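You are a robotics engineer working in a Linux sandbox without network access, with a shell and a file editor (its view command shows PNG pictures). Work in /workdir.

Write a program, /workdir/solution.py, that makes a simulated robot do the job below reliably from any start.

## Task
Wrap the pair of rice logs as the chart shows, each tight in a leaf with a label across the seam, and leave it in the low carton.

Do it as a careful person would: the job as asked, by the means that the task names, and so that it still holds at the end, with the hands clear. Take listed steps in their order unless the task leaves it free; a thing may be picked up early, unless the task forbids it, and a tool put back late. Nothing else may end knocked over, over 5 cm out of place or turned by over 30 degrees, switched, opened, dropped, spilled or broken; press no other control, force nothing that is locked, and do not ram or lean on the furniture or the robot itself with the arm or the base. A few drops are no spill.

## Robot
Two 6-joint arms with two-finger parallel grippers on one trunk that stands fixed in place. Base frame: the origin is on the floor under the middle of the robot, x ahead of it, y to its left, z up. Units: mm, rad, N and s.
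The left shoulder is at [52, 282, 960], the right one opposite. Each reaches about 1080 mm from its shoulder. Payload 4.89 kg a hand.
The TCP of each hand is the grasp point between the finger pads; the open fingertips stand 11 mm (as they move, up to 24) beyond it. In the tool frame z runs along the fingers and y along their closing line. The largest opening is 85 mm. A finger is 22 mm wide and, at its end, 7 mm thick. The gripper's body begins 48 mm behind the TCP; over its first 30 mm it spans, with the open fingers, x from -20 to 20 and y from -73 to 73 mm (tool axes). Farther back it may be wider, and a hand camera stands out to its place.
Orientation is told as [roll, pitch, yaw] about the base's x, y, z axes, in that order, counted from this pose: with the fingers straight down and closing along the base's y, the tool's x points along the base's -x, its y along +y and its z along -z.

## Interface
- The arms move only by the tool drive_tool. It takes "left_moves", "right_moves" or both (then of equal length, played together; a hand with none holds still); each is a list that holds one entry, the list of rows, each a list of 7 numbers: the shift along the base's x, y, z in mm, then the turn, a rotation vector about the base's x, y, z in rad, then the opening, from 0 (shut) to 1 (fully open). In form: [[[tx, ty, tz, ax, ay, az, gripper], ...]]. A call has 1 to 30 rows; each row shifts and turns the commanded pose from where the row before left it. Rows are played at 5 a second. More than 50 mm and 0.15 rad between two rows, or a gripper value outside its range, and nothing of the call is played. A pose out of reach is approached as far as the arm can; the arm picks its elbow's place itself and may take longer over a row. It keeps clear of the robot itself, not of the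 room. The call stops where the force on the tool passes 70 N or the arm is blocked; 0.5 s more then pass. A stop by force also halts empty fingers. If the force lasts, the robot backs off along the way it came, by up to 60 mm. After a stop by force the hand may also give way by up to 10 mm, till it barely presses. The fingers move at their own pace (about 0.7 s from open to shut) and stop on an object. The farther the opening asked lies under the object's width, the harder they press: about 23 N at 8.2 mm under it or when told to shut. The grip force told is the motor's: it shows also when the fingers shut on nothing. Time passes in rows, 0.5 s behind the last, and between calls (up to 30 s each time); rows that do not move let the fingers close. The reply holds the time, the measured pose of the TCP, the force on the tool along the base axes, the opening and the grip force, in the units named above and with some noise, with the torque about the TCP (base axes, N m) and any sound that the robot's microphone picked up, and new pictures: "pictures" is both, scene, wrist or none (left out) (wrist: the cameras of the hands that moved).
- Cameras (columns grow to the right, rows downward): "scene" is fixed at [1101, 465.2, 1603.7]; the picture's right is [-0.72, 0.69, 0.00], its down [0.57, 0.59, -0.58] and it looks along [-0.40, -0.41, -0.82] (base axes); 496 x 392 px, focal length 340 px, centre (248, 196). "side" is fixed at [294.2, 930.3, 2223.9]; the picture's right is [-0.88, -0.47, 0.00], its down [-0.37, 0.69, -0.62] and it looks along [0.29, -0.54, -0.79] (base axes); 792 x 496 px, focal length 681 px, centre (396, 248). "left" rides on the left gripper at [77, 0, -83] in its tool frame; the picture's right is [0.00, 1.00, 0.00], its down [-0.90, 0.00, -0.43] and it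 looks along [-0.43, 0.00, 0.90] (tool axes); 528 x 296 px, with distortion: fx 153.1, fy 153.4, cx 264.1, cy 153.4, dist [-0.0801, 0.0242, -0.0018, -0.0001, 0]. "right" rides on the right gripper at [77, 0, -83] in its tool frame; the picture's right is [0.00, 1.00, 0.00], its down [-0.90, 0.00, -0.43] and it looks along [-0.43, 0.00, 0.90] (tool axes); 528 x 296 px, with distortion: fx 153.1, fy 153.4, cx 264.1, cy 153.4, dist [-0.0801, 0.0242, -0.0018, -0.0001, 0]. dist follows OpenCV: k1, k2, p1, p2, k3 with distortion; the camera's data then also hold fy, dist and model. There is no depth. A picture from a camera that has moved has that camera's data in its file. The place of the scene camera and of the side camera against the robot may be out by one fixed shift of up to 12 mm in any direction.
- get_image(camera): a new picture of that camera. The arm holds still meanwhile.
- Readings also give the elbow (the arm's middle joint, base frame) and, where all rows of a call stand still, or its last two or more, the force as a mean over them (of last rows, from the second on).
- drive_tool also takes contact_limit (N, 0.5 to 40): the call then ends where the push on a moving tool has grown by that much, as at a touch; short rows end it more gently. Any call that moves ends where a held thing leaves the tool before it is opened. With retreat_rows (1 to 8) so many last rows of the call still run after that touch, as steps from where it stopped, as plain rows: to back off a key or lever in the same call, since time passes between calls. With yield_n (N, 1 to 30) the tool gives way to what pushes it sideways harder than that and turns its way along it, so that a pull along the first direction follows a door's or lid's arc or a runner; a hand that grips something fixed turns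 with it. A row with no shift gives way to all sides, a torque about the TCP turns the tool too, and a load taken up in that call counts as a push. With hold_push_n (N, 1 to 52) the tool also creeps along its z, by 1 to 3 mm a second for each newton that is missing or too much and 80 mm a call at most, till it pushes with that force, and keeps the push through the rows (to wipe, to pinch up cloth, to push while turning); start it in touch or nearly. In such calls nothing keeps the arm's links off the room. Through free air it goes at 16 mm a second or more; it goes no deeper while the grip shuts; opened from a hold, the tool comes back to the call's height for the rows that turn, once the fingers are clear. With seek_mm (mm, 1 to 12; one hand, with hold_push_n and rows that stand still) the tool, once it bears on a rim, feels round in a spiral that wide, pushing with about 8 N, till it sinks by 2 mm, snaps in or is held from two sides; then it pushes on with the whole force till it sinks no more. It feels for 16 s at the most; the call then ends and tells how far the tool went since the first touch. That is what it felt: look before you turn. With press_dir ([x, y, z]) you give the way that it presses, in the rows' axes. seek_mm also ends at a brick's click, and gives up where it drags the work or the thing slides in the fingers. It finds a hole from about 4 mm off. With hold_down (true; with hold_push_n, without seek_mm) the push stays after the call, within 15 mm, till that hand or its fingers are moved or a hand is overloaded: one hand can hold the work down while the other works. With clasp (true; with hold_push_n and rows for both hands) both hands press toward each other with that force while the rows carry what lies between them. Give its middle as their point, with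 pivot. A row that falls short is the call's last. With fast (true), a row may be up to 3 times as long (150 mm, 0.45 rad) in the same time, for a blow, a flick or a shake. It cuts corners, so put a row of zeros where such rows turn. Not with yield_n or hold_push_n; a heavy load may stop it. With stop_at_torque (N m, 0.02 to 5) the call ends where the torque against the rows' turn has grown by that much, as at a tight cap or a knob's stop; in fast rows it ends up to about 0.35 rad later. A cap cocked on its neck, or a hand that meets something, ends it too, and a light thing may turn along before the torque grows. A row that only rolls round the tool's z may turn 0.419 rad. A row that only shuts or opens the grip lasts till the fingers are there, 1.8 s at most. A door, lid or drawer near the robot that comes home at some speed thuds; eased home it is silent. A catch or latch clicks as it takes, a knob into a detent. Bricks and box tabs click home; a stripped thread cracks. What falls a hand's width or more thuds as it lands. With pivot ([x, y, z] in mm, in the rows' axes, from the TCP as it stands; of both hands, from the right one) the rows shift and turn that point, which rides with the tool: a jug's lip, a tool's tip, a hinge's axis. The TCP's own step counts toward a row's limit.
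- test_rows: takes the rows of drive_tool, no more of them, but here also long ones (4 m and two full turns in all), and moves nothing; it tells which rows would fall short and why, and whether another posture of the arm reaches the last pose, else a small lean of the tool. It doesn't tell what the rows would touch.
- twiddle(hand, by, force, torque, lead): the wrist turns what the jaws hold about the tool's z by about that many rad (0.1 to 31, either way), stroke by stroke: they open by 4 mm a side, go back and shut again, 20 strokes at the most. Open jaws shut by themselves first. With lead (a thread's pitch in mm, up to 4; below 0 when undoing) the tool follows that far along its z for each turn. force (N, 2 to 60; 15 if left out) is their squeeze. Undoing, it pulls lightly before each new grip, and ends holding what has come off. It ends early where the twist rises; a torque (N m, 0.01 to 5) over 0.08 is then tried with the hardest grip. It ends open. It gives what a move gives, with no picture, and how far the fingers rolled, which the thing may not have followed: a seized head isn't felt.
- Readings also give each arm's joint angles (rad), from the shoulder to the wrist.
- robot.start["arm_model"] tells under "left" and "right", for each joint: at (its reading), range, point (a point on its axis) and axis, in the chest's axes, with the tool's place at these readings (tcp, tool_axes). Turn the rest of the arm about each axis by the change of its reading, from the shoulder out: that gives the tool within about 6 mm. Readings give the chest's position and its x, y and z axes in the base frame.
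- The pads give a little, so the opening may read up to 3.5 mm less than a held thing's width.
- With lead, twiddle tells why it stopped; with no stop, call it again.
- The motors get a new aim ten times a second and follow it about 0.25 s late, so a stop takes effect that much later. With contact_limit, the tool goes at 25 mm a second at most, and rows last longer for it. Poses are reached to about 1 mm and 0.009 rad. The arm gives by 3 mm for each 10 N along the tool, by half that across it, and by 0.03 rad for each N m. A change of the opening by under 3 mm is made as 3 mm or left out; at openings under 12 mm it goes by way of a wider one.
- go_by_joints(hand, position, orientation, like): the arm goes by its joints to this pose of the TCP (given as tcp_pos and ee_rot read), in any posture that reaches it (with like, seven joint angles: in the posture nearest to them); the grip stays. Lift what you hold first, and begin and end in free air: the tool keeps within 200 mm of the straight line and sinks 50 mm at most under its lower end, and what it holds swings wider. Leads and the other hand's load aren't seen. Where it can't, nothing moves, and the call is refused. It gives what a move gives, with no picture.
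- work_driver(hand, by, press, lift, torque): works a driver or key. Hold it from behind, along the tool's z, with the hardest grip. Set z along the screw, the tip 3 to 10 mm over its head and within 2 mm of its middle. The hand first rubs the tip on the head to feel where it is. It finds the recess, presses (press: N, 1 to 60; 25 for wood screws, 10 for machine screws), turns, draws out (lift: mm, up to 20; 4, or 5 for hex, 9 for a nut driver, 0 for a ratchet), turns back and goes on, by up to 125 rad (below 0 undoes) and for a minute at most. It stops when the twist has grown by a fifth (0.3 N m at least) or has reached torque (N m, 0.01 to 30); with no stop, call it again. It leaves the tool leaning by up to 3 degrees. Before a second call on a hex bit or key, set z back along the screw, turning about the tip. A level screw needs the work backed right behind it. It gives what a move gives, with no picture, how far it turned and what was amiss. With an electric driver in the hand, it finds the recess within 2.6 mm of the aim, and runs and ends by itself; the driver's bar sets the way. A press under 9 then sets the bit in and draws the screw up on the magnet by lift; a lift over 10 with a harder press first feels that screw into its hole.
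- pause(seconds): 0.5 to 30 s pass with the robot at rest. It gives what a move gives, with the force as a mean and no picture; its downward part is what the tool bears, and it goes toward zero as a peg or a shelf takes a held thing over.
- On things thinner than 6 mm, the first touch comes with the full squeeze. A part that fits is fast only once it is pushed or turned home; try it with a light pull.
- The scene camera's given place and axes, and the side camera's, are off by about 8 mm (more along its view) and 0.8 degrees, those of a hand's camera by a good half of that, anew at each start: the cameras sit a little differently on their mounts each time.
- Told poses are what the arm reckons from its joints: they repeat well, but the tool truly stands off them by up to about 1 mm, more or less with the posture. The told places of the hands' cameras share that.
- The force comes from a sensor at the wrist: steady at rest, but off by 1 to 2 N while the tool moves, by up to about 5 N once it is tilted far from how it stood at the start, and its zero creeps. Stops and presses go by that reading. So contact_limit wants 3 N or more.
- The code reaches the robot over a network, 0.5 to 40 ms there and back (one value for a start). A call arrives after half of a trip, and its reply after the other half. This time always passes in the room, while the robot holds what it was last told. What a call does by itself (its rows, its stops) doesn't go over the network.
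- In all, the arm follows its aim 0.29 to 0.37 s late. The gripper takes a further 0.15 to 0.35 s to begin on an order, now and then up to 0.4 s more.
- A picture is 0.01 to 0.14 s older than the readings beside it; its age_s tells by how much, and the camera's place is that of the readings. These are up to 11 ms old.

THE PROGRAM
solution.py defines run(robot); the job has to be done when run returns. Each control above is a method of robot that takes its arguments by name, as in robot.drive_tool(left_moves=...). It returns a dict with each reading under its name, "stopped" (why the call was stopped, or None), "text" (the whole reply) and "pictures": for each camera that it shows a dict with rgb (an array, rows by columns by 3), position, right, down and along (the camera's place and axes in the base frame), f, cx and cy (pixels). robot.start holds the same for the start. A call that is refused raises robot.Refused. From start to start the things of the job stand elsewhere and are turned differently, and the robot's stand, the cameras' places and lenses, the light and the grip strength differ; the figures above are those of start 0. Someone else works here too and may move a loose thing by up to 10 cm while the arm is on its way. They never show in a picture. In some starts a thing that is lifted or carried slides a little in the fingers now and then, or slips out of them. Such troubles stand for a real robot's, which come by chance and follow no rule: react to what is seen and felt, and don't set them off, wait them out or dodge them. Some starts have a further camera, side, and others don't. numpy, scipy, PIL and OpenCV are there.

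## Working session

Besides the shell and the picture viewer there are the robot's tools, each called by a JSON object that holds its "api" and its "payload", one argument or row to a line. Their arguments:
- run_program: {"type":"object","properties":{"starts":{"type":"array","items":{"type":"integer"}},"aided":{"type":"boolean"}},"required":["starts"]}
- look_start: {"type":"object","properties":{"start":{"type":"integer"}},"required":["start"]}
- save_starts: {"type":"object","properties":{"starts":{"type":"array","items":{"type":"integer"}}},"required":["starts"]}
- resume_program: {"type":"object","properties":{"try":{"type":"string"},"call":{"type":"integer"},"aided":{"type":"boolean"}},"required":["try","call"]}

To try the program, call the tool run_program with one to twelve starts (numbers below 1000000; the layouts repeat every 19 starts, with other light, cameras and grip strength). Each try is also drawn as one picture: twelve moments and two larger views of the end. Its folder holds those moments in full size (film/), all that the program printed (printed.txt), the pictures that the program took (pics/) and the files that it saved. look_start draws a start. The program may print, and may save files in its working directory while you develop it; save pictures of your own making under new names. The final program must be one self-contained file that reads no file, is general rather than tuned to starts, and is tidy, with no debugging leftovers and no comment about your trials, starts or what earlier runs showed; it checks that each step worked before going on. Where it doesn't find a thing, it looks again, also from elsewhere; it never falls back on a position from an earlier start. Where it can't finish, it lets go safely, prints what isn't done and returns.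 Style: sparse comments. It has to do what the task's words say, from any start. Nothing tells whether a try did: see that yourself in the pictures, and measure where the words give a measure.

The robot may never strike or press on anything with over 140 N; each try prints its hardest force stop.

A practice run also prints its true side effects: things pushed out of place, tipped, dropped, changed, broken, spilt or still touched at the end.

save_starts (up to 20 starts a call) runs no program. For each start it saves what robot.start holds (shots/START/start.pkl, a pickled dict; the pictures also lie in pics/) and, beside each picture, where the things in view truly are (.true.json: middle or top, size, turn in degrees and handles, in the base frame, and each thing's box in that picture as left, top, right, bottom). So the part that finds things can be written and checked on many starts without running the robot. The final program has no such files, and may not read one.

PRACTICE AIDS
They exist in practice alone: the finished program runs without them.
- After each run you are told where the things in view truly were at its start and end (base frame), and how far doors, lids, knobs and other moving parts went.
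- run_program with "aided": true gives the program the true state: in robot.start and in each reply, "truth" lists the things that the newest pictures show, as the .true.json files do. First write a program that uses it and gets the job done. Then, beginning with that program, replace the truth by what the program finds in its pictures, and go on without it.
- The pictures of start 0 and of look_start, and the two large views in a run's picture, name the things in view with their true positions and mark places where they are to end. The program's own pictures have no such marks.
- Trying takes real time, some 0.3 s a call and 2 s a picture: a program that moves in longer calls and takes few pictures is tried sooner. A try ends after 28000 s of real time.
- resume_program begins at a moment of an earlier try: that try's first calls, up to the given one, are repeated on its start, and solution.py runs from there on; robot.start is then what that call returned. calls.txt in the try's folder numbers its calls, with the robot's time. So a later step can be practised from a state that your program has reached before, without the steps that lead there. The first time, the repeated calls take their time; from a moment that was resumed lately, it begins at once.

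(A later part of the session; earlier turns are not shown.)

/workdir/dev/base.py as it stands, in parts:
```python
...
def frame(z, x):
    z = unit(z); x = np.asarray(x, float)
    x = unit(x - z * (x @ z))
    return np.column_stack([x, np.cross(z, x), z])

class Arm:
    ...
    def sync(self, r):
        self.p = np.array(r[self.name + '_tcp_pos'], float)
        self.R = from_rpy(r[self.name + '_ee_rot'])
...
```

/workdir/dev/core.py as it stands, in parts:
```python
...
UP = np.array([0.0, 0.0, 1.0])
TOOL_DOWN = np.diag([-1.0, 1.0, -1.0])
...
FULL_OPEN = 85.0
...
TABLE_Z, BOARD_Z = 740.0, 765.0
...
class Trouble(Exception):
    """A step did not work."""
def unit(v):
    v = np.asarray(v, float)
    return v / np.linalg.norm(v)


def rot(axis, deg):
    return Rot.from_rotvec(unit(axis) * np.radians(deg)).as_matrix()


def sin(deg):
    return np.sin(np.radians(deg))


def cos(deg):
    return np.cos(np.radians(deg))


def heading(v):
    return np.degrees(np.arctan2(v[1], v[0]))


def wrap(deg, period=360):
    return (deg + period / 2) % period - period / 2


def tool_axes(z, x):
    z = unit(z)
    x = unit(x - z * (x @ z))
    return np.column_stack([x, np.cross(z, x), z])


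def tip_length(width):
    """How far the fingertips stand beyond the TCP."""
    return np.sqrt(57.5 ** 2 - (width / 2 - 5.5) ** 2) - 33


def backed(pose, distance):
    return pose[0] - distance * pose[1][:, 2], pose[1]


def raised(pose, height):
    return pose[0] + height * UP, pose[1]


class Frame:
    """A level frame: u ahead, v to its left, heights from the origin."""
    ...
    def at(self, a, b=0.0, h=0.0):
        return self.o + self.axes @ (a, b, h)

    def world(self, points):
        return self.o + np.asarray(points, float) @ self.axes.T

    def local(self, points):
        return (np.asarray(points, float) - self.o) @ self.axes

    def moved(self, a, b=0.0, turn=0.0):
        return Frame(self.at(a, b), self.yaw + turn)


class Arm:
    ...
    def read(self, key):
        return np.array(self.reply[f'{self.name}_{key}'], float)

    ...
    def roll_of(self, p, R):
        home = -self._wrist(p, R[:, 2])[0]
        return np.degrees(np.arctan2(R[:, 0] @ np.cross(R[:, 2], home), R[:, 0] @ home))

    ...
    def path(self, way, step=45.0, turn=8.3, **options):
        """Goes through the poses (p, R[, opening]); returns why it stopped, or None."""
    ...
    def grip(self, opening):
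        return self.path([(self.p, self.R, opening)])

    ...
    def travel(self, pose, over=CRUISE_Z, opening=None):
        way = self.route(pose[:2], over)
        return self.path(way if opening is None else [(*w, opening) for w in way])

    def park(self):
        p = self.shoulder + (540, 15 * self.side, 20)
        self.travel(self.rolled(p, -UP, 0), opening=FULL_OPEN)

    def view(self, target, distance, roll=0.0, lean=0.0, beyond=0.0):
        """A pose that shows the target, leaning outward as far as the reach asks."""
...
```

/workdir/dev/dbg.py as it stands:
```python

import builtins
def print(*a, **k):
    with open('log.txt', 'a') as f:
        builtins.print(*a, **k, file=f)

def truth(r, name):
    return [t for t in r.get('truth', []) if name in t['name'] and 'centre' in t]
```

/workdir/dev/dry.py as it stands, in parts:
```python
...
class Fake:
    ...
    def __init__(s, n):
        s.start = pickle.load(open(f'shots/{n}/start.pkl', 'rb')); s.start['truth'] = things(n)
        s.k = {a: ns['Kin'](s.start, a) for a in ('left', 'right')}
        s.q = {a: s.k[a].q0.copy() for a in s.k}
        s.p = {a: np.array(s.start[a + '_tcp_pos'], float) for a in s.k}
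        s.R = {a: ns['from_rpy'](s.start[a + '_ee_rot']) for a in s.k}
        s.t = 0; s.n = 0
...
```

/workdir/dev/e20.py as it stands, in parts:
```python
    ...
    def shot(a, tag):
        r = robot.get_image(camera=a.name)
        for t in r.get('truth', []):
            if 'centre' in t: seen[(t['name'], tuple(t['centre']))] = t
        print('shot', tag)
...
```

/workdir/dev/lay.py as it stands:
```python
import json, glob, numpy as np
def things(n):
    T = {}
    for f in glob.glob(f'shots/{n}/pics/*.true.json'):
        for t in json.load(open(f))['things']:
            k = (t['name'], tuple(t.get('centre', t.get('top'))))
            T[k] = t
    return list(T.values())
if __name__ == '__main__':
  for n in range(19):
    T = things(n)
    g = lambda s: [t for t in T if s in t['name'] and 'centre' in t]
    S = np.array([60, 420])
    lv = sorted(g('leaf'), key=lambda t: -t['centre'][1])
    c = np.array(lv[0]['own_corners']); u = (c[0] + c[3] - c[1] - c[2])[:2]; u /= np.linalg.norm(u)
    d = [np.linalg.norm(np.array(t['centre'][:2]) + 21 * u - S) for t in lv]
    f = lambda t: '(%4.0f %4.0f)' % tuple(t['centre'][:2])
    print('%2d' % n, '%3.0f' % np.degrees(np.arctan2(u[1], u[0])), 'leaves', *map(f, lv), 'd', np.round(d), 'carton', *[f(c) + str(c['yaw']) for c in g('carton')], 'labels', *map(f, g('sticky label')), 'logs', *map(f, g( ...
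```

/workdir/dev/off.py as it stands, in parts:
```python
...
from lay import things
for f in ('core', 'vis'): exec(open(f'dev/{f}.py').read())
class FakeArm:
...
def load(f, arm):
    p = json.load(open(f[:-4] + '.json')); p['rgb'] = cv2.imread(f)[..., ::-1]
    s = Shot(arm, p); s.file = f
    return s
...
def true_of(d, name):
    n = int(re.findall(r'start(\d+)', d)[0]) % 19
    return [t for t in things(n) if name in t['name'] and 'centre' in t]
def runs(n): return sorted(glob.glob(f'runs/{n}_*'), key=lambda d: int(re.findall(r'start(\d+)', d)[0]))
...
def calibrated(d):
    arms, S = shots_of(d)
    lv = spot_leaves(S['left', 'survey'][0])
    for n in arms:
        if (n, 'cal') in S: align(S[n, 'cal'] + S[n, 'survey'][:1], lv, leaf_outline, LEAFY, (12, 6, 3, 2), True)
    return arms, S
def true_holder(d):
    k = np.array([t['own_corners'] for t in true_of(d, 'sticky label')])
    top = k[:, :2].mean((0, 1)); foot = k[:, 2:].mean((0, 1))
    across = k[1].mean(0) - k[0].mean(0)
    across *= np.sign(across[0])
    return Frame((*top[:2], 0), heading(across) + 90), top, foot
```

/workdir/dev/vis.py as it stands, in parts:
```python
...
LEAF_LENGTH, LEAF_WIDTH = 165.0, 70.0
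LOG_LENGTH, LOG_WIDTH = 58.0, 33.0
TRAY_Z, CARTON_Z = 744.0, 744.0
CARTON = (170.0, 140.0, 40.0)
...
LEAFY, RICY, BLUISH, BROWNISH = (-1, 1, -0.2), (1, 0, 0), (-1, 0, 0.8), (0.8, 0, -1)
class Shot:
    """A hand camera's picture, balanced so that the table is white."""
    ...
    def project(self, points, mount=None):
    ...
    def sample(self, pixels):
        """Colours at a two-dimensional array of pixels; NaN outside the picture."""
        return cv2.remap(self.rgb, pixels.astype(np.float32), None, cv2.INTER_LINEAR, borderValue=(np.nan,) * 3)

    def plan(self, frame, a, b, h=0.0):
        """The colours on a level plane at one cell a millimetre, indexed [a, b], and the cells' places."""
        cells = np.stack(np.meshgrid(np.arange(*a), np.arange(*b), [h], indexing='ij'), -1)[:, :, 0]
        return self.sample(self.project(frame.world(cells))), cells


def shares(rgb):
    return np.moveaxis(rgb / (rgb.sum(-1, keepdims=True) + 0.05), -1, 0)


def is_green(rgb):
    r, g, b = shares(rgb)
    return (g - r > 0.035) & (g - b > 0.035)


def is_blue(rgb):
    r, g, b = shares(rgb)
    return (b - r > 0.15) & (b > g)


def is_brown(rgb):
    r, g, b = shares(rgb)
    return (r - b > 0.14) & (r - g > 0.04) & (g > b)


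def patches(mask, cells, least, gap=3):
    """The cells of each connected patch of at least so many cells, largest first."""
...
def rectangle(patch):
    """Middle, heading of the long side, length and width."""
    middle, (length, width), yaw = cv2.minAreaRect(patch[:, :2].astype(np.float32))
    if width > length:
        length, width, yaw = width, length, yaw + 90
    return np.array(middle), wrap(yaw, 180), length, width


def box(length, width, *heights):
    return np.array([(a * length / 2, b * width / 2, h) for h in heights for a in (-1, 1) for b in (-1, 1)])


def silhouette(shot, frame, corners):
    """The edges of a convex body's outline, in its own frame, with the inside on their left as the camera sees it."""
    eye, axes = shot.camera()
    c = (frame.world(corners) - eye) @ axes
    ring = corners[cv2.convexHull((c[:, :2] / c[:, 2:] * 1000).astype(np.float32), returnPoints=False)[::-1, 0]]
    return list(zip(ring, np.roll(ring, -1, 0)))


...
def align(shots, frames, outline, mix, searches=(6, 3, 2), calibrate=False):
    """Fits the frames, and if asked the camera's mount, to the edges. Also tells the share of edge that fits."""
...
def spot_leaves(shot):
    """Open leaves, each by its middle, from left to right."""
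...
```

View /workdir/tmp/a.png

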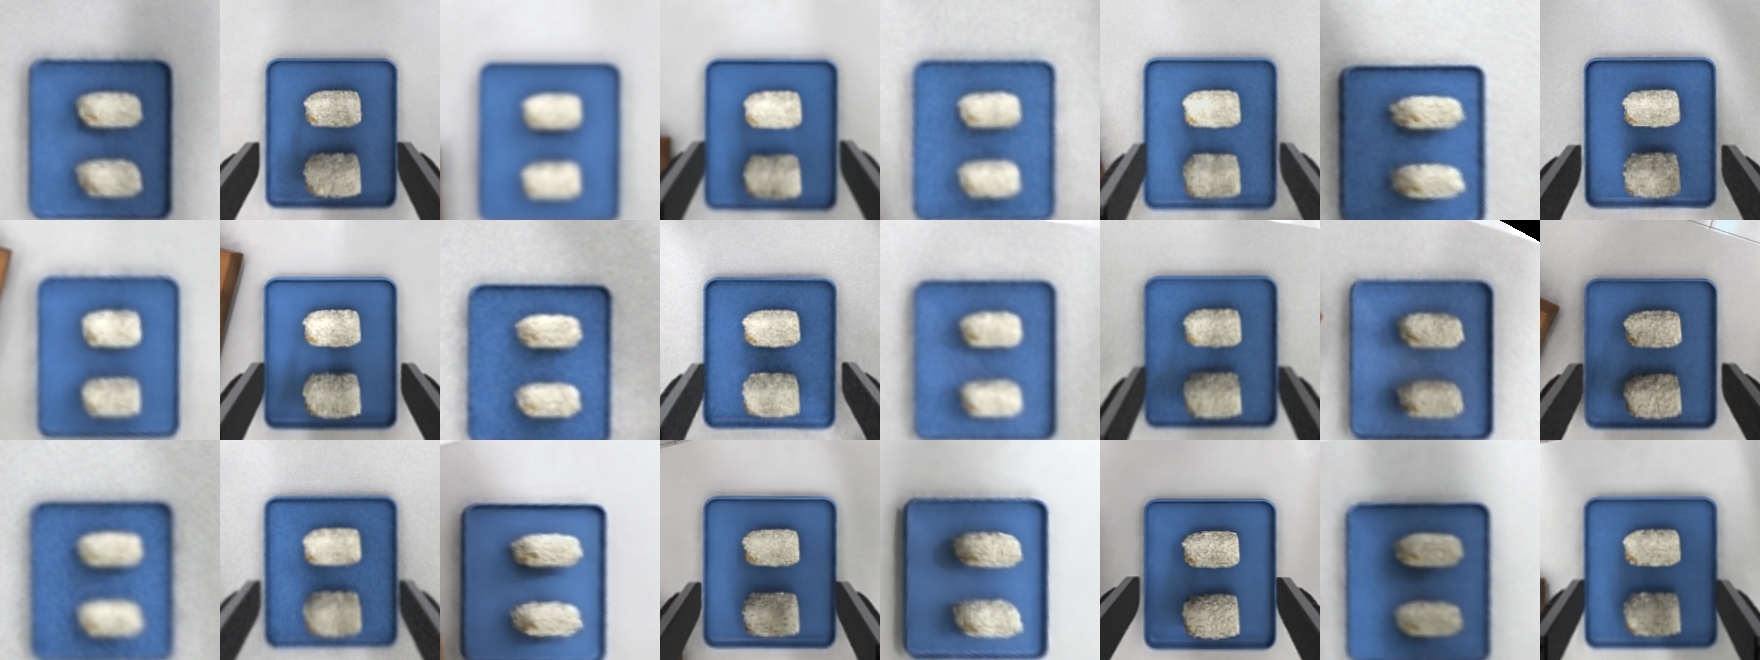

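```bash
cd /workdir; cat >> dev/vis.py <<'E'


def is_rice(rgb):
    r, g, b = shares(rgb)
    return (r - b > 0.018) & (g - b > 0.012) & (np.abs(r - g) < 0.03) & (rgb[..., 0] > 0.3)


def prism(radius, length, height, sides=16):
    """A roll that lies across its frame, its axis at the given height."""
    turns = np.arange(0.5, sides) * 360 / sides
    return np.array([(radius * sin(t), b, height + radius * cos(t)) for t in turns for b in (-length / 2, length / 2)])


def log_outline(shot, frame):
    return silhouette(shot, frame, prism(17.3, LOG_LENGTH - 4, LOG_WIDTH / 2, 8))


def spot_logs(shot, frame, a, b):
    """Bare logs within bounds in the frame, each by a frame on its support whose u runs across it."""
    rgb, cells = shot.plan(frame, a, b, LOG_WIDTH / 2 + 2)
    logs = []
    for patch in patches(is_rice(cv2.GaussianBlur(rgb, (0, 0), 1.2)), cells, 1100, 5):
        middle, _, length, width = rectangle(patch)
        if 45 < length < 90 and 26 < width < 55:
            yaw = heading(np.linalg.eigh(np.cov(patch[:, :2].T))[1][:, 0])
            logs.append(Frame(frame.at(*middle), wrap(frame.yaw + yaw, 180)))
    return logs


def carton_outline(shot, frame):
    return silhouette(shot, frame, box(*CARTON[:2], 0, CARTON[2]))


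def spot_carton(shot, board):
    """The carton, by a frame on the table whose u runs along it."""
    rgb, cells = shot.plan(Frame((0, 0, TABLE_Z), 0), (560, 1000), (-560, 200), CARTON[2] - 5)
    off_board = (np.abs(board.local(cells)[..., :2]) > (BOARD[0] / 2 + 15, BOARD[1] / 2 + 15)).any(-1)
    for patch in patches(is_brown(rgb) & off_board, cells, 14000, 9):
        middle, yaw, length, width = rectangle(patch)
        if abs(length - CARTON[0]) < 35 and abs(width - CARTON[1]) < 35:
            fits = [align([shot], [Frame((*middle, TABLE_Z), yaw + turn)], carton_outline, BROWNISH, (9, 5, 2))
                    for turn in (0, 90)]
            (carton,), fitting = max(fits, key=lambda fit: fit[1])
            spot_carton.fit = [f[1] for f in fits]
            if fitting > 0.5:
                return carton


BOARD = (180.0, 270.0)
LABEL_LENGTH, LABEL_WIDTH = 62.0, 28.0
LABEL_SLOPE, LABEL_TOP, LABEL_PLACES = 52.7, 858.0 - TABLE_Z, (27.0, -27.0)
PLATE_EDGE, PLATE_HALF = 40.5, 64.0


def on_plate(s, b):
    """A point so far down the labels' slope, in the holder's frame, whose origin is under the labels' tops."""
    return np.array([s * cos(LABEL_SLOPE), b, LABEL_TOP - s * sin(LABEL_SLOPE)])


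def holder_outline(places):
    ring = [(75, PLATE_HALF), (PLATE_EDGE, PLATE_HALF)]
    for b in places:
        near, far = b + LABEL_WIDTH / 2, b - LABEL_WIDTH / 2
        ring += [(PLATE_EDGE, near), (LABEL_LENGTH, near), (LABEL_LENGTH, far), (PLATE_EDGE, far)]
    ring = [on_plate(*p) for p in ring + [(PLATE_EDGE, -PLATE_HALF), (75, -PLATE_HALF)]]
    return lambda shot, frame: list(zip(ring, ring[1:]))


def spot_blue(shot):
    """The middle of the label holder's dark blue."""
    rgb, cells = shot.plan(Frame((0, 0, TABLE_Z), 0), (720, 1250), (-600, 150), 45)
    found = patches(is_blue(rgb) & (rgb[..., 1] < 0.56 * rgb[..., 2]), cells, 3000, 7)
    return found[0].mean(0) + TABLE_Z * UP if found else None


def spot_holder(shot, guess, spread):
    """The holder's frame and the places on it that still have a label."""
    blue = [on_plate(s, b) for s in (45, 56, 71) for b in (-58, -48, -7, 7, 48, 58)]
    blue += [on_plate(71, b) for b in (-27, 27)] + [(a, 55, 10) for a in (70, 105, 140)] + [(143, 25, 10)]
    clear = [on_plate(s, b) for s in (20, 35) for b in (-58, -48, -7, 7, 48, 58)] + [on_plate(48, -71)]
    clear += [(a, 78, 5) for a in (90, 115, 140)] + [(168, b, 5) for b in (-20, 20, 50)]
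    feet = np.array([[on_plate(s, b + off) for s in (46, 56) for off in (-9, 0, 9)] for b in LABEL_PLACES])
    points = np.vstack([blue, clear, *feet])
    holder = guess
    for reach, step, turns in ((spread, 4, np.arange(-48, 49, 4)), (4, 1, np.arange(-4, 5, 1))):
        shifts = np.stack(np.meshgrid(*[np.arange(-reach, reach + 1, step)] * 2, [0]), -1).reshape(-1, 3) @ holder.axes.T
        best = -np.inf
        for turn in turns:
            turned = holder.moved(0, 0, turn).world(points)
            hits = is_blue(shot.sample(shot.project(turned + shifts[:, None])))
            bare = hits[:, -feet.size // 3:].reshape(len(shifts), 2, -1).sum(2)
            score = hits[:, :len(blue)].sum(1) - hits[:, len(blue):len(blue) + len(clear)].sum(1)
            score = score - bare.min(1) - np.minimum(bare.max(1), 7 - bare.max(1))
            i = score.argmax()
            if score[i] > best:
                best, found = score[i], Frame(holder.o + shifts[i], holder.yaw + turn)
                places = [b for b, n in zip(LABEL_PLACES, bare[i]) if n < 3]
        holder = found
    (holder,), fitting = align([shot], [holder], holder_outline(places), BLUISH, (4, 3, 2))
    spot_holder.fit = best, fitting
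    return (holder, places) if fitting > 0.6 and places else None
E
cat > tmp/t4.py <<'E'
exec(open('dev/off.py').read())
import time
for d in runs('019'):
    arms, S = calibrated(d)
    tl = sorted(true_of(d, 'log'), key=lambda t: t['centre'][0])
    def err(f, t, per=180, off=0): return np.array([*Frame(t['centre'], t['yaw']).local(f.o)[:2], wrap(f.yaw - t['yaw'] - off, per)])
    logs = sorted(spot_logs(S['left', 'survey'][0], Frame((0, 0, TRAY_Z), 0), (620, 1000), (-100, 700)), key=lambda f: f.o[0])
    s = f'{d[-3:]} n{len(logs)} '
    for f, t in zip(logs, tl):
        sh = min(S['left', 'log'], key=lambda s: np.linalg.norm(s.position[:2] + (77, 0) - f.o[:2]))
        g = min(spot_logs(sh, f, (-60, 60), (-70, 70)), key=lambda g: np.linalg.norm(g.o - f.o))
        (h,), fit = align([sh], [g], log_outline, RICY, (5, 3))
        s += f'{err(f, t)}{err(h, t)} {fit:.2f} '
    print(s)
    lv = spot_leaves(S['left', 'survey'][0]); board = Frame((lv[0].o + lv[1].o) / 2, lv[0].yaw).moved(27.5)
    tc = true_of(d, 'carton')[0]; s = '    '
    for k in (('left', 'survey'), ('right', 'survey'), ('right', 'carton')):
        c = spot_carton(S[k][0], board)
        s += f'{err(c, tc) if c else None}{np.array(spot_carton.fit) * 100} '
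    print(s)
    th = true_holder(d)[0]
    b = spot_blue(S['right', 'survey'][0]); t0 = time.time()
    guess = Frame((*b[:2], TABLE_Z), 70).moved(-70)
    h = spot_holder(S['right', 'labA'][0], guess, 48)
    print('    ', th.local(b)[:2], th.local(guess.o)[:2], (th.local(h[0].o)[:2], round(h[0].yaw - th.yaw, 1), h[1]) if h else None, np.array(spot_holder.fit), '%.1fs' % (time.time() - t0))
E
python3 tmp/t4.py 2>&1 | sed 's/np.float64//; s/array//'
```

```text
190 n2 [1.3 1.5 0.8][1.  3.  1.1] 0.70 [ 0.4  1.  -1.9][1.2 1.7 1.1] 0.69 
    [-0.1  0.6  0. ][100.    0.7] [-0.1  0.1  0. ][98.8  0. ] [ 0.3 -0.4 -0.1][100.    0.8] 
     [73.7 35.8] [ 4.2 27.8] (([ 0.1, -0.2]), (-0.1), [27.0, -27.0]) [24.   0.9] 0.1s
191 n2 [3.3 1.5 4.1][2.2 2.8 1.2] 0.74 [2.9 2.  3.4][2.6 2.7 1.1] 0.74 
    None[100.    0.8] [-0.7 -0.7  0.3][100.   0.] [-0.2 -0.5  0.3][100.   0.] 
     [79.1 40.1] [ 9.4 34. ] (([-0.5,  0.2]), (-0.2), [27.0, -27.0]) [24.   0.9] 0.1s
192 n2 [2.1 1.1 1.3][1.4 1.9 1.2] 0.72 [1.3 0.2 0.8][1.4 0.8 1.5] 0.70 
    None[100.   0.] [ 0.6  0.3 -0.4][93.4  0. ] [ 0.2  0.3 -0.5][100.    8.2] 
     [79.6 41.3] [12.3 60.6] (([ 0.3, -0.1]), (0.2), [-27.0]) [17.   0.9] 0.1s
193 n2 [3.  0.6 1.7][1.1 1.5 2.1] 0.66 [ 2.1  0.9 -0.3][2.  1.2 2.1] 0.72 
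    [-0.3  0.6  0. ][100.    1.8] [0.9 1.  0. ][92.3  0. ] [0.3 0.9 0.2][100.   22.5] 
     [69.2 36. ] [ 1.2 52.5] (([ 0.6, -1.4]), (-0.1), [27.0, -27.0]) [24.   0.9] 0.1s
194 n2 [0.5 1.5 2.3][0.7 2.2 1.1] 0.73 [-0.2  1.3  0.4][0.3 2.5 0.8] 0.72 
    None[100.   22.5] [ 0.  -0.1  0.3][100.    0.8] [-0.1 -0.3  0.3][100.    7.4] 
     [76.8 32.3] [ 9.5 51.6] (([0.1, 0.3]), (0.0), [27.0, -27.0]) [24.  1.] 0.1s
195 n2 [1.4 1.  0.2][0.8 1.4 0.9] 0.72 [1.5 0.7 1.4][1.  0.9 1. ] 0.70 
    None[100.    7.4] [-0.7 -0.9 -0.5][100.   0.] [ 0.1 -0.9 -0.5][100.   0.] 
     [78.9 37.6] [ 8.9 39.3] (([ 0., -0.]), (-0.0), [27.0, -27.0]) [24.  1.] 0.1s
196 n2 [0.4 2.  2.2][0.8 2.8 1.1] 0.72 [0.5 1.3 3. ][0.5 2.2 1.8] 0.72 
    None[100.   0.] [-0.4  0.6 -0.3][100.    0.4] [ 0.   0.2 -0.3][100.   0.] 
     [67.6 41.4] [-2.  34.1] (([ 0.2, -1.5]), (0.5), [27.0, -27.0]) [23.   0.9] 0.1s
197 n2 [ 1.6  3.1 -4. ][1.6 2.8 1.8] 0.70 [ 0.4  2.7 -1.5][1.1 2.4 1.4] 0.72 
    [-2.6  0.3  0.2][100.    7.3] [ 0.4 -0.5 -0. ][100.    3.3] [ 0.2 -0.3 -0.1][100.   0.] 
     [57.7 19.8] [-7.2 -6.6] (([-1.4, -0.9]), (0.5), [27.0, -27.0]) [24.   0.9] 0.1s
198 n2 [0.3 1.9 3.6][-1.   2.2  1.4] 0.73 [0.7 1.  1.3][-0.2  1.8  1.8] 0.72 
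    [-1.4 -1.1  0.2][100.    3.3] [-0.3 -0.3  0.4][100.   0.] [-0.  -0.4  0.3][100.   22.5] 
     [64.9 40. ] [-4.5 30.7] (([-1.4, -1.1]), (0.0), [27.0, -27.0]) [23.   0.9] 0.1s
199 n2 [ 1.3 -0.8 -2.4][0.2 1.3 1.6] 0.69 [-0.3 -0.5 -4.1][0.2 0.8 1.4] 0.69 
    [ 0.3 -0.1 -0.3][100.    0.4] [ 1.6  0.5 -0.5][100.    0.7] [ 1.7  0.4 -0.5][100.   0.] 
     [52.7 21.4] [-16.2   9.3] (([-1.9, -2. ]), (-0.0), [27.0, -27.0]) [24.   0.9] 0.1s
200 n2 [ 0.8 -0.1 -3.8][1.9 1.7 2.1] 0.72 [ 0.9  1.1 -3. ][1.  2.6 1.8] 0.69 
    [-0.8  1.6 -0.1][100.   35.4] [-0.5  0.5 -0.1][100.  15.] [-0.8  0.5 -0.1][100.   0.] 
     [66.8 34.1] [-2.3 45.1] (([ 0.6, -0. ]), (0.3), [27.0, -27.0]) [24.  1.] 0.1s
201 n2 [0.  1.8 2. ][0.2 2.1 1.1] 0.72 [-0.5  1.2  0.6][-0.2  1.2  1.5] 0.68 
    [-0.7 -0.6 -0. ][100.   13.1] [-0.6 -0.2  0. ][100.   0.] [-0.3  0.  -0.1][100.   0.] 
     [65.  35.3] [-4.9 31.9] (([ 0.6, -0.8]), (0.2), [27.0, -27.0]) [24.   0.9] 0.1s
```

```bash
cd /workdir; cat >> dev/vis.py <<'E'


ROLL_RADIUS, FACET = 18.2, 15.0


def roll_outline(shot, frame):
    return silhouette(shot, frame, prism(ROLL_RADIUS + 0.3, LEAF_WIDTH, 17.8))


def spot_roll(shot, lane, x):
    """The roll near x in the lane, and how far its leaf reaches ahead of its middle."""
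    rgb, cells = shot.plan(lane, (x - 50, x + 30), (-28, 29), ROLL_RADIUS)
    sides = is_green(rgb)[:, np.abs(cells[0, :, 1]) > 17].mean(1) > 0.5
    if not sides.any() or sides[0]:
        return None
    guess = lane.moved(cells[sides.argmax(), 0, 0] + ROLL_RADIUS)
    (roll,), fitting = align([shot], [guess], roll_outline, LEAFY, (5, 3, 2))
    rgb, cells = shot.plan(roll, (0, 70), (-32, -19))
    leaf = is_green(rgb).mean(1) > 0.5
    spot_roll.fit = fitting, lane.local(guess.o)[0]
    return (roll, float(np.flatnonzero(leaf).max(initial=0))) if fitting > 0.3 else None


def bare_rice(shot, roll):
    """The share of the roll's upper side that shows rice."""
    return is_rice(shot.plan(roll, (-25, 12), (-22, 23), LOG_WIDTH - 3)[0]).mean()


def spot_laid_label(shot, lane, tip):
    """Where the free end of the label that the fingers hold at tip lies on the board, and how far to the side."""
    rgb, cells = shot.plan(lane, (tip - 85, tip - 20), (-40, 41), 1)
    r, g, b = shares(rgb)
    found = patches((r - b < 0.1) & (rgb[..., 2] > 0.35), cells, 350, 5)
    if found:
        return np.percentile(found[0][:, 0], 2), np.median(found[0][:, 1])
E
cat > dev/job.py <<'E'


# ---------------------------------------------------------------- poses

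LOG_FROM_EDGE = 111.0
FOLD_DEPTH = 2.0


def finger_pose(frame, a, h, tilt, opening, b=0.0, finger=1, camera=-1):
    """Puts the inner tip of the forward finger (1), or the point between the tips (0), at (a, b, h).

    The fingers close along u and point forward by tilt; the camera is on the left (1) or right (-1).
    """
    R = rot(frame.v, -tilt) @ tool_axes(-UP, camera * frame.v)
    return frame.at(a, b, h) - R[:, 2] * tip_length(opening) - R[:, 1] * camera * finger * opening / 2, R, opening


def roll_pose(lane, x, up, turn, depth=2.0):
    """Holds the roll by its sides at x, so far up, turned forward by turn, the tips depth past its axis."""
    return finger_pose(lane, x - depth * sin(turn), 17.3 + up - depth * cos(turn), -turn, 35.0, finger=0)[:2]


def log_pose(log, tilt, up=0.0):
    """Holds the log by its ends."""
    R = tool_axes(log.u * sin(tilt) - UP * cos(tilt), -log.u)
    return log.at(0, 0, LOG_WIDTH / 2 + up) - (8.5 + tilt / 10) * R[:, 2], R


def leaned(pose, axis, angle, pivot):
    turn = rot(axis, angle)
    return pivot + turn @ (pose[0] - pivot), turn @ pose[1]


def within_reach(arm, make, angles=np.arange(0, 36, 1.0), spare=6):
    """The first angle at which the arm reaches all the poses that make gives."""
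    for angle in angles:
        if arm.spare(*make(angle)) >= spare:
            return angle
    raise Trouble('out of reach')


# ---------------------------------------------------------------- the job

class Job:
    def __init__(self, robot):
        self.robot = robot
        self.left, self.right = Arm(robot, 'left'), Arm(robot, 'right')
        self.packed = 0

    def look(self, arm, tag=''):
        return Shot(arm, self.robot.get_image(camera=arm.name)['pictures'][arm.name])

    def note(self, tag, arm=None, lane=None):
        pass

    def survey(self):
        left, right = self.left, self.right
        right.park()
        left.travel(left.view((780, 170, BOARD_Z), 280), opening=FULL_OPEN)
        overview = self.look(left, 'survey')
        self.leaves = spot_leaves(overview)
        middle = (self.leaves[0].o + self.leaves[1].o) / 2
        self.calibrate(left, overview, middle)
        self.board = Frame((self.leaves[0].o + self.leaves[1].o) / 2, self.leaves[0].yaw).moved(27.5)
        self.logs = spot_logs(overview, Frame((0, 0, TRAY_Z), 0), (620, 1000), (-100, 700))
        self.logs.sort(key=lambda log: log.o[0])
        left.park()
        right.travel(right.view((850, -230, BOARD_Z), 290, 0, 15), opening=FULL_OPEN)
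        overview = self.look(right, 'survey')
        leaves = self.leaves
        self.calibrate(right, overview, middle)
        self.leaves = leaves
        self.carton = spot_carton(overview, self.board)
        self.holder = Frame((*spot_blue(overview)[:2], TABLE_Z), 70).moved(-69, -35)
        right.park()

    def calibrate(self, arm, overview, middle):
        shots = [overview]
        for roll in (-85, 0, 85):
            arm.travel(arm.view(middle, 130, roll, 10, 25), over=None)
            shots.append(self.look(arm, 'cal'))
        self.leaves, fitting = align(shots, self.leaves, leaf_outline, LEAFY, (12, 6, 3, 2), calibrate=True)

    def lay_log(self, log, leaf):
        arm = self.left
        bed = leaf.moved(LOG_FROM_EDGE - LEAF_LENGTH / 2)
        tilt = within_reach(arm, lambda t: (raised(log_pose(log, t), 75), raised(log_pose(bed, t), 75)))
        for _ in range(4):
            arm.travel(raised(log_pose(log, tilt), 70), over=850, opening=FULL_OPEN)
            shot = self.look(arm, 'log')
            near = min(spot_logs(shot, log, (-130, 130), (-130, 130)), key=lambda f: np.linalg.norm(f.o - log.o))
            (near,), _ = align([shot], [near], log_outline, RICY, (5, 3))
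            moved, log = np.linalg.norm(near.o - log.o), near
            if moved < 12:
                break
        pose = log_pose(log, tilt)
        arm.path([(*raised(pose, 38), 72)])
        arm.path([pose], step=5, contact_limit=6)
        arm.grip(54); self.note('log', arm)
        pose = log_pose(bed, tilt, 0.7)
        arm.path([raised(arm.pose, 20)], step=12)
        arm.travel(raised(pose, 25), over=raised(pose, 25)[0][2])
        arm.path([raised(pose, 4), pose], step=11)
        arm.grip(70)
        arm.path([raised(pose, 25), (*raised(pose, 75), FULL_OPEN)], step=25)

    def see_bed(self, arm, leaf):
        shot = self.look(arm, 'bed')
        (leaf,), _ = align([shot], [leaf], leaf_outline, LEAFY, (6, 3, 2))
        log = spot_logs(shot, leaf, (-20, 80), (-60, 60))[0]
        (log,), _ = align([shot], [log], log_outline, RICY, (5, 3))
        return leaf, log

    def folder(self, leaf):
        """The hand that folds this leaf, and the tilt at which it reaches the log."""
        def end(tilt):
            return [finger_pose(leaf, LOG_FROM_EDGE - LEAF_LENGTH / 2, 15, tilt, 35, finger=0)]
        arm = self.left if self.left.spare(*end(0)) >= min(3, self.right.spare(*end(0))) else self.right
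        return arm, within_reach(arm, end, spare=1)

    def choose_lane(self, tucker):
        """Where on the board, and which way, the rolling is done: within reach and off any other leaf."""
        best, limit = -np.inf, -20 if self.packed == 0 else -BOARD[1] / 2
        for a in range(-35, 16, 5):
            for b in range(10, 91, 10):
                for yaw in range(-130, -79, 5):
                    lane = Frame(self.board.at(a, b), yaw)
                    corners = self.board.local(lane.moved(12).world(box(116, 74, 0)))
                    room = min(BOARD[0] / 2 - np.abs(corners[:, 0]).max(), BOARD[1] / 2 - corners[:, 1].max(),
                               corners[:, 1].min() - limit)
                    if room < 0:
                        continue
                    spare = min(self.left.spare(roll_pose(lane, -20, 55, -42), roll_pose(lane, 50, 0, 25), roll_pose(lane, 50, 0, 0)),
                                tucker.spare(roll_pose(lane, 85, 90, 0), roll_pose(lane, 0, 15, 52), roll_pose(lane, 0, 30, 0)))
                    score = min(spare, 30) + min(room, 15)
                    if score > best:
                        best, chosen = score, lane
        print('lane', self.board.local(chosen.o), chosen.yaw, best)
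        return chosen

    def fold(self, arm, leaf, log, tilt):
        edge = leaf.moved(-LEAF_LENGTH / 2)
        s = edge.local(log.o)[0] - 0.5
        def at(*where):
            return finger_pose(edge, *where)
        arm.travel(at(-30, 40, 45, 0), over=None, opening=0)
        arm.path([at(-15, -12, 45, 0), at(3, -13, 45, 0), at(12, 3, 45, 0), at(28, 24, 40, 0), at(s - 55, 38, 30, 0)], step=12)
        arm.grip(39)
        arm.path([at(s - 10, 39, 26, 39), at(s + 6, 37, 25, 39), at(s + 12, 35, 21, 39), at(s + 18.5, 27, 12, 39),
                  at(s + 19.5, 19 + 19.5 * sin(tilt), tilt, 39), at(s + 19.5, 17 - FOLD_DEPTH + 19.5 * sin(tilt), tilt, 39)], step=6, turn=4.6)
        arm.grip(33); self.note('fold', arm, edge.moved(s))

    def tuck(self, arm, leaf, lane):
        def at(*where):
            return roll_pose(lane, *where, depth=FOLD_DEPTH)
        arm.path([(arm.p + 10 * leaf.u + up * UP, arm.R) for up in (30, 70)], step=15)
        arm.travel(at(85, 85, 0), over=None)
        arm.path([at(85, 72, 0), at(62, 66, 0), at(44, 58, 0), at(27, 44, 3), at(15, 30, 15), at(6, 20, 35), at(0, 15, 52)], step=8, turn=5.7)
        arm.path([at(-2, 8, 50), at(-4, 3.5, 45), at(-6, -0.5, 38.7)], step=2)
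        arm.path([at(-22, -0.5, 38.7)], step=3); self.note('drawn', arm, lane)
        arm.grip(42)
        clear = arm.p + 10 * UP + 14 * lane.u, arm.R
        arm.path([(arm.p + 3 * UP + lane.u, arm.R), clear, backed(clear, 25)], step=6)

    def see_roll(self, lane, x):
        arm = self.left
        p, R = roll_pose(lane, x, 32, 0)
        arm.travel((p - 45 * lane.v, R), over=p[2], opening=70)
        shot = self.look(arm, 'roll')
        seen = spot_roll(shot, lane, x)
        if seen is None or bare_rice(shot, seen[0]) > 0.3:
            raise Trouble('the roll has come open')
        roll, tail = seen
        x, b, _ = lane.local(roll.o)
        print('   seen x %.1f b %.1f yaw %.1f tail %.0f fit %.2f guess %.1f rice %.2f' % (x, b, roll.yaw - lane.yaw, tail, *spot_roll.fit, bare_rice(shot, roll)), end=' ')
        self.note('roll', None, lane)
        return x, tail

    def take(self, arm, lane, x, turn, depth=2.0):
        pose = roll_pose(lane, x, 0, turn, depth)
        arm.travel(backed(pose, 38), over=None, opening=46)
        arm.path([backed(pose, 10), pose], step=14)
        arm.grip(33.5); self.note('take', arm)

    def turn(self, lane, x, start, end, depth=2.0):
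        angles = np.linspace(start, end, int(np.ceil((end - start) / 8)) + 1)[1:]
        xs = x + 0.92 * ROLL_RADIUS * np.radians(angles - start)
        self.left.path([roll_pose(lane, a, 0, t, depth) for a, t in zip(xs, angles)])
        return xs[-1]

    def release(self, arm):
        arm.grip(45)
        arm.path([backed(arm.pose, 30)], step=15)

    def stroke(self, lane, x):
        self.take(self.left, lane, x, -30)
        x = self.turn(lane, x, -30, 22)
        self.release(self.left)
        return self.see_roll(lane, x)

    def fetch_label(self):
        arm = self.right
        for _ in range(3):
            arm.travel(arm.view(self.holder.world(on_plate(31, 0)) + 90 * self.holder.u, 70, 0, 15), over=920, opening=FULL_OPEN)
            holder, places = spot_holder(self.look(arm, 'holder'), self.holder, 48)
            moved, self.holder = np.linalg.norm(holder.o - self.holder.o), holder
            if moved < 25:
                break
        print('holder', holder.o, holder.yaw, places, spot_holder.fit)
        down = holder.axes @ unit(on_plate(1, 0) - on_plate(0, 0))
        normal = np.cross(down, holder.v)
        pinch = holder.world(on_plate(7, places[0]))
        straight = tool_axes(down, holder.v)
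        def pose(skew, back=0.0):
            R = straight @ rot((0, 1, 0), -skew)
            return pinch - back * down - tip_length(0) * R[:, 2], R
        skew = within_reach(arm, lambda skew: (pose(skew), pose(skew, 50)))
        arm.travel(pose(skew, 50), over=920, opening=20)
        arm.path([pose(skew, 20), pose(skew)], step=20)
        arm.grip(0); self.note('label skew %.0f' % skew, arm)
        peeled = arm.p + 32 * normal + 12 * down
        arm.path([(peeled, arm.R), (peeled + 25 * normal, arm.R)], step=8)
        return skew

    def label_pose(self, lane, x, h, skew):
        R = finger_pose(lane, x, h, -55, 0, finger=0, camera=1)[1] @ rot((0, 1, 0), -skew)
        return lane.at(x, 0, h + 11 * sin(skew) * cos(55)) - tip_length(0) * R[:, 2], R

    def put_label(self, lane, x):
        left, right = self.left, self.right
        left.path([(left.p + 40 * UP - 60 * lane.u, left.R)])
        skew = self.fetch_label()
        start, tip = -20, 32
        right.travel(self.label_pose(lane, tip + 130, 130, skew), over=960)
        self.take(left, lane, x, -27, 1.0)
        left.path([roll_pose(lane, x, 20, -27, 1.0), roll_pose(lane, start, 55, -42, 1.0)], step=10)
        right.path([self.label_pose(lane, tip + d, h, skew) for d, h in ((60, 60), (40, 40), (15, 15), (0, 7.5))], step=15)
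        print('laid', spot_laid_label(self.look(right, 'laid'), lane, tip), end=' '); self.note('laid', right, lane)
        left.path([roll_pose(lane, start + d, h, -42, 1.0) for d, h in ((11, 30), (11, 22), (7, 15), (3, 8), (0, 0.5))], step=4)
        self.note('landed', left, lane)
        x = self.turn(lane, start, -42, -20, 1.0)
        right.path([raised(right.pose, 4)])
        right.grip(14)
        right.path([(right.p + 20 * lane.u + 8 * UP, right.R)], step=2)
        right.path([(right.p + 60 * lane.u + 40 * UP, right.R)])
        x = self.turn(lane, x, -20, 22, 1.0)
        self.release(left)
        right.park()
        return x

    def pack(self, lane, x):
        roll = lane.moved(x)
        carton = Frame(self.carton.o + (CARTON_Z - TABLE_Z) * UP, wrap(self.carton.yaw + 90, 180) - 90)
        place = 30 if self.packed == 0 else -30
        def poses(arm, lean):
            return [leaned(roll_pose(f, 0, 0, 0, 4.0), f.u, lean, f.at(0, 0, 17)) for f in (roll, carton.moved(place))]
        arm = max((self.left, self.right), key=lambda arm: min(arm.spare(*poses(arm, 0)), 10))
        lean = within_reach(arm, lambda lean: [raised(p, 40) for p in poses(arm, lean)])
        print('pack', arm.name, lean)
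        if arm is self.right:
            self.left.park()
        here, there = poses(arm, lean)
        arm.travel(backed(here, 38), over=here[0][2] + 38 if arm is self.left else 880, opening=48)
        arm.path([backed(here, 10), here], step=14)
        arm.grip(33.3); self.note('take', arm)
        arm.path([raised(here, 35)], step=12)
        arm.travel(raised(there, 56), over=None)
        arm.path([raised(there, 10), raised(there, 0.5)], step=12)
        arm.grip(46)
        arm.path([backed(there, 30), raised(there, 90)], step=20)
        self.look(arm, 'packed'); self.note('packed', None, carton)
        self.packed += 1
        if arm is self.right:
            arm.park()

    def wrap_one(self, leaf, log):
        self.lay_log(log, leaf)
        arm, tilt = self.folder(leaf)
        if arm is self.right:
            self.left.park()
            arm.travel(arm.view(leaf.at(20), 100), opening=FULL_OPEN)
        leaf, log = self.see_bed(arm, leaf)
        print('bed', arm.name, tilt, leaf.local(log.o) + (82.5, 0, 0), log.yaw - leaf.yaw)
        lane = self.choose_lane(arm)
        self.fold(arm, leaf, log, tilt)
        self.tuck(arm, leaf, lane)
        if arm is self.right:
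            arm.park()
        x, tail = self.see_roll(lane, -18)
        for _ in range(2):
            x, tail = self.stroke(lane, x)
        x = self.put_label(lane, x)
        x, tail = self.see_roll(lane, x)
        for _ in range(4):
            x, tail = self.stroke(lane, x)
        self.pack(lane, x)

    def run(self):
        self.survey()
        for leaf, log in zip(self.leaves, self.logs):
            self.wrap_one(leaf, log)
        self.left.park()
E
cat > dev/dev.py <<'E'

np.set_printoptions(precision=1, suppress=True, linewidth=200)
class DevJob(Job):
    last = {}
    def look(self, arm, tag=''):
        self.last = r = self.robot.get_image(camera=arm.name)
        with open('shots.txt', 'a') as f:
            import json
            f.write(json.dumps([tag, arm.name, arm.mount.tolist(), [t for t in r.get('truth', []) if 'centre' in t], getattr(self, 'lane', None) and [*self.lane.o, self.lane.yaw]]) + '\n')
        return Shot(arm, r['pictures'][arm.name])
    def choose_lane(self, *a):
        self.lane = super().choose_lane(*a)
        return self.lane
    def note(self, tag, arm=None, g=None):
        if arm:
            print('[%s t%.0f Fz%.0f w%.1f g%.0f]' % (tag, arm.reply['t'], arm.read('ft_force')[2], arm.width, arm.squeeze), end=' ' if g or tag == 'take' else '\n')
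        if g is None:
            return
        if tag in ('fold', 'drawn', 'landed'):
            self.look(arm, 'dbg')
        r = self.last
        f = lambda c, d: '(%.0f/%.0f h%.0f b%.0f)' % (g.local(c)[0], g.local(d)[0], (g.local(c)[2] + g.local(d)[2]) / 2, (g.local(c)[1] + g.local(d)[1]) / 2)
        near = lambda name: [t for t in sorted(truth(r, name), key=lambda t: np.linalg.norm(np.array(t['centre']) - g.at(10)))[:1 + (tag == 'packed')] if np.linalg.norm(np.array(t['centre']) - g.o) < 120]
        s = '|'
        for t in near('leaf'):
            c = t['own_corners']
            s += ' in' + f(c[1], c[2]) + ' out' + f(c[0], c[3]) + ' top %.0f' % (t['top_z'] - g.o[2])
        for t in near('log'):
            s += ' log(%.0f %.0f h%.0f)' % tuple(g.local(t['centre'])) + ' box %.0f' % (t['foot_top_z'][1] - t['foot_top_z'][0])
        for t in near('sticky label'):
            c = t['own_corners']
            s += ' label' + f(c[0], c[1]) + f(c[2], c[3])
        print(s)

def run(robot):
    try:
        DevJob(robot).run()
    except Exception:
        import traceback
        print(traceback.format_exc())
E
cat > dev/mk.sh <<'E'
#!/bin/bash
cd /workdir; cat dev/core.py dev/vis.py dev/job.py dev/dbg.py ${1:-dev/dev.py} > solution.py
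E
chmod +x dev/mk.sh; dev/mk.sh
cat > dev/dry2.py <<'E'
# kinematic dry run with the finders replaced by the truth
import sys, pickle, numpy as np
sys.path.insert(0, 'dev')
from lay import things
ns = {}
for f in ('core', 'vis', 'job', 'kin'): exec(open(f'dev/{f}.py').read(), ns)
globals().update({k: v for k, v in ns.items() if not k.startswith('__')})
np.set_printoptions(precision=1, suppress=True, linewidth=200)
class Fake:
    class Refused(Exception): pass
    def __init__(s, n):
        s.start = pickle.load(open(f'shots/{n}/start.pkl', 'rb'))
        s.k = {a: Kin(s.start, a) for a in ('left', 'right')}
        s.q = {a: s.k[a].q0.copy() for a in s.k}
        s.p = {a: np.array(s.start[a + '_tcp_pos'], float) for a in s.k}
        s.R = {a: Rot.from_euler('xyz', s.start[a + '_ee_rot']).as_matrix() @ TOOL_DOWN for a in s.k}
        s.t = 0; s.n = 0; s.arm = {a: Arm(s, a) for a in s.k}; s.worst = (99,); s.close = (999,)
    def reply(s):
        r = dict(s.start); r['stopped'] = None; r['t'] = s.t
        for a in s.k: r[a + '_tcp_pos'] = s.p[a]; r[a + '_ee_rot'] = Rot.from_matrix(s.R[a] @ TOOL_DOWN).as_euler('xyz')
        return r
    def get_image(s, camera): return s.reply()
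    def drive_tool(s, **kw):
        import inspect
        where = [f.function for f in inspect.stack()[2:5]]
        s.n += 1
        for a in s.k:
            for row in kw.get(a + '_moves', [[]])[0]:
                assert np.linalg.norm(row[:3]) <= 50 and np.linalg.norm(row[3:6]) <= 0.15 and 0 <= row[6] <= 1
                s.p[a] = s.p[a] + row[:3]; s.R[a] = Rot.from_rotvec(row[3:6]).as_matrix() @ s.R[a]; s.t += 0.2
                sp = s.arm[a].spare((s.p[a], s.R[a])); roll = s.arm[a].roll_of(s.p[a], s.R[a])
                s.worst = min(s.worst, (round(sp), a, where))
                if abs(roll) > 170: print('ROLL', a, where, roll)
                seg = lambda n: s.p[n] - np.linspace(0, 300, 11)[:, None] * s.R[n][:, 2]
                s.close = min(s.close, (round(np.linalg.norm(seg('left')[2:, None] - seg('right')[2:], axis=2).min()), a, where))
        s.t += 0.5
        return s.reply()
def go(n):
    T = things(n); get = lambda s: [t for t in T if s in t['name'] and 'centre' in t]
    uniq = lambda L: [t for i, t in enumerate(L) if all(np.linalg.norm(np.array(t['centre']) - u['centre']) > 5 for u in L[:i])]
    lv = [Frame(t['centre'], heading(np.array(t['own_corners'])[[0, 3]].sum(0) - np.array(t['own_corners'])[[1, 2]].sum(0))) for t in sorted(uniq(get('leaf')), key=lambda t: -t['centre'][1])]
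    logs = [Frame((*t['centre'][:2], 744), t['yaw']) for t in uniq(get('log'))]
    k = np.array([t['own_corners'] for t in uniq(get('sticky label'))]); across = k[1].mean(0) - k[0].mean(0); across *= np.sign(across[0])
    holder = Frame((*k[:, :2].mean((0, 1))[:2], 740), heading(across) + 90)
    c = get('carton')[0]
    fake = Fake(n); job = ns['Job'](fake)
    def sl(shot, frame, a, b): return list(logs) if frame.o[2] < 750 else [frame.moved(28.5)]
    def sh(*a): return holder, list(LABEL_PLACES[job.packed:])
    def sr(shot, lane, x): return lane.moved(x), 30
    sh.fit = sr.fit = (0, 0)
    out = []
    ns.update(Shot=lambda *a: None, spot_leaves=lambda s: lv, align=lambda s, f, *a, **k: (f, 1), spot_logs=sl, spot_carton=lambda *a: Frame((*c['centre'][:2], 740), c['yaw']),
              spot_blue=lambda s: holder.at(69, 35, 45), spot_holder=sh, spot_roll=sr, bare_rice=lambda *a: 0, spot_laid_label=lambda *a: (-23, 0),
              print=lambda *a, **k: out.append(a) if a[0] in ('bed', 'lane', 'pack') else None)
    job.note = lambda tag, *a: out.append((tag[6:],)) if 'skew' in tag else None
    job.run()
    print(n, 't%.0f' % fake.t, fake.n, fake.worst, fake.close, '\n    ', *[' '.join(str(np.round(v)) if not isinstance(v, str) else v for v in (o[:3] if o[0] == 'bed' else o)) + ';' for o in out])
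for n in (map(int, sys.argv[1:]) if sys.argv[1:] else range(19)): go(n)
E
time python3 dev/dry2.py
```

```text
0 t347 208 (-6, 'left', ['travel', 'park', 'run']) (112, 'right', ['travel', 'park', 'put_label']) 
     bed left 0.0; lane [-35.  70.   0.] -95 45; skew 0; pack right 0.0; bed left 0.0; lane [-35.  70.   0.] -95 45; skew 0; pack left 0.0;
1 t366 214 (-15, 'right', ['tuck', 'wrap_one', 'run']) (112, 'right', ['travel', 'park', 'put_label']) 
     bed right 2.0; lane [-25.  70.   0.] -115 2.0; skew 0; pack right 0.0; bed right 0.0; lane [-25.  70.   0.] -115 2.0; skew 0; pack right 0.0;
ROLL right ['travel', 'put_label', 'wrap_one'] -170.13133143333636
ROLL right ['travel', 'put_label', 'wrap_one'] -170.13133143333636
ROLL right ['travel', 'put_label', 'wrap_one'] -170.13133143333633
2 t356 210 (-5, 'right', ['travel', 'put_label', 'wrap_one']) (112, 'right', ['travel', 'park', 'put_label']) 
     bed left 0.0; lane [-15.  70.   0.] -115 37.0; skew 6; pack right 0.0; bed right 0.0; lane [-15.  30.   0.] -115 31.0; skew 17; pack right 0.0;
3 t344 205 (-19, 'right', ['travel', 'put_label', 'wrap_one']) (112, 'right', ['travel', 'park', 'put_label']) 
     bed left 0.0; lane [-35.  70.   0.] -100 45; skew 0; pack left 0.0; bed left 0.0; lane [-35.  10.   0.] -100 45; skew 4; pack left 0.0;
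4 t358 211 (1, 'right', ['travel', 'put_label', 'wrap_one']) (112, 'right', ['travel', 'park', 'put_label']) 
     bed left 0.0; lane [-30.  70.   0.] -110 41.0; skew 0; pack right 0.0; bed right 0.0; lane [-25.  50.   0.] -110 45; skew 8; pack right 0.0;
5 t361 212 (0, 'left', ['travel', 'park', 'wrap_one']) (112, 'right', ['travel', 'park', 'put_label']) 
     bed left 0.0; lane [-25.  70.   0.] -110 40.0; skew 0; pack right 0.0; bed right 0.0; lane [-20.  10.   0.] -110 22.0; skew 0; pack right 0.0;
6 t352 209 (-30, 'right', ['travel', 'put_label', 'wrap_one']) (112, 'right', ['travel', 'park', 'put_label']) 
     bed left 0.0; lane [-15.  70.   0.] -110 42.0; skew 0; pack right 0.0; bed left 0.0; lane [-20.  60.   0.] -110 45; skew 6; pack right 0.0;
7 t355 211 (7, 'right', ['travel', 'pack', 'wrap_one']) (112, 'right', ['travel', 'park', 'put_label']) 
     bed left 0.0; lane [-35.  70.   0.] -95 45; skew 0; pack right 9.0; bed left 0.0; lane [-35.  10.   0.] -95 45; skew 0; pack right 0.0;
8 t354 210 (-30, 'right', ['travel', 'put_label', 'wrap_one']) (112, 'right', ['travel', 'park', 'put_label']) 
     bed left 0.0; lane [-30.  70.   0.] -105 44.0; skew 0; pack right 0.0; bed left 0.0; lane [-25.  50.   0.] -110 45; skew 9; pack right 0.0;
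9 t346 206 (13, 'right', ['travel', 'park', 'survey']) (112, 'right', ['travel', 'park', 'put_label']) 
     bed left 0.0; lane [-35.  70.   0.] -100 45; skew 0; pack left 0.0; bed left 0.0; lane [-35.  10.   0.] -100 45; skew 0; pack left 0.0;
10 t344 204 (-8, 'right', ['travel', 'put_label', 'wrap_one']) (112, 'right', ['travel', 'park', 'put_label']) 
     bed left 0.0; lane [-15.  70.   0.] -90 45.0; skew 0; pack left 6.0; bed left 0.0; lane [-25.  60.   0.] -90 45; skew 0; pack left 0.0;
11 t353 208 (-17, 'right', ['travel', 'put_label', 'wrap_one']) (112, 'right', ['travel', 'park', 'put_label']) 
     bed left 0.0; lane [-35.  70.   0.] -105 45; skew 0; pack right 10.0; bed left 0.0; lane [-35.  10.   0.] -105 45; skew 0; pack right 0.0;
12 t360 211 (1, 'left', ['travel', 'park', 'wrap_one']) (112, 'right', ['travel', 'park', 'put_label']) 
     bed left 0.0; lane [-15.  70.   0.] -105 37.0; skew 0; pack right 0.0; bed right 0.0; lane [-10.  10.   0.] -110 31.0; skew 0; pack right 0.0;
13 t352 210 (-32, 'right', ['travel', 'put_label', 'wrap_one']) (112, 'right', ['travel', 'park', 'put_label']) 
     bed left 0.0; lane [-20.  70.   0.] -105 39.0; skew 0; pack right 0.0; bed left 0.0; lane [-10.  60.   0.] -110 45; skew 5; pack right 0.0;
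14 t351 210 (0, 'left', ['tuck', 'wrap_one', 'run']) (112, 'right', ['travel', 'park', 'put_label']) 
     bed left 0.0; lane [-5. 70.  0.] -100 38.0; skew 0; pack right 0.0; bed left 0.0; lane [-10.  40.   0.] -105 45; skew 0; pack right 0.0;
ROLL right ['travel', 'put_label', 'wrap_one'] -170.7535125510515
ROLL right ['travel', 'put_label', 'wrap_one'] -170.7535125510515
ROLL right ['travel', 'put_label', 'wrap_one'] -170.7535125510515
15 t348 206 (6, 'right', ['grip', 'put_label', 'wrap_one']) (112, 'right', ['travel', 'park', 'put_label']) 
     bed left 0.0; lane [-35.  70.   0.] -85 45; skew 0; pack left 0.0; bed left 0.0; lane [-35.  10.   0.] -85 45; skew 0; pack left 0.0;
16 t362 213 (2, 'left', ['travel', 'park', 'wrap_one']) (112, 'right', ['travel', 'park', 'put_label']) 
     bed left 0.0; lane [-15.  70.   0.] -110 37.0; skew 0; pack right 0.0; bed right 0.0; lane [-10.  10.   0.] -115 20.0; skew 9; pack right 0.0;
17 t354 210 (-23, 'right', ['travel', 'put_label', 'wrap_one']) (112, 'right', ['travel', 'park', 'put_label']) 
     bed left 0.0; lane [-30.  70.   0.] -95 45; skew 0; pack right 0.0; bed left 0.0; lane [-30.  50.   0.] -95 45; skew 0; pack right 0.0;
18 t350 208 (12, 'right', ['travel', 'pack', 'wrap_one']) (112, 'right', ['travel', 'park', 'put_label']) 
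     bed left 0.0; lane [-15.  70.   0.] -100 44.0; skew 0; pack right 0.0; bed left 0.0; lane [-25.  60.   0.] -100 45; skew 0; pack right 0.0;
real	0m30.099s
user	0m30.035s
sys	0m0.152s
```

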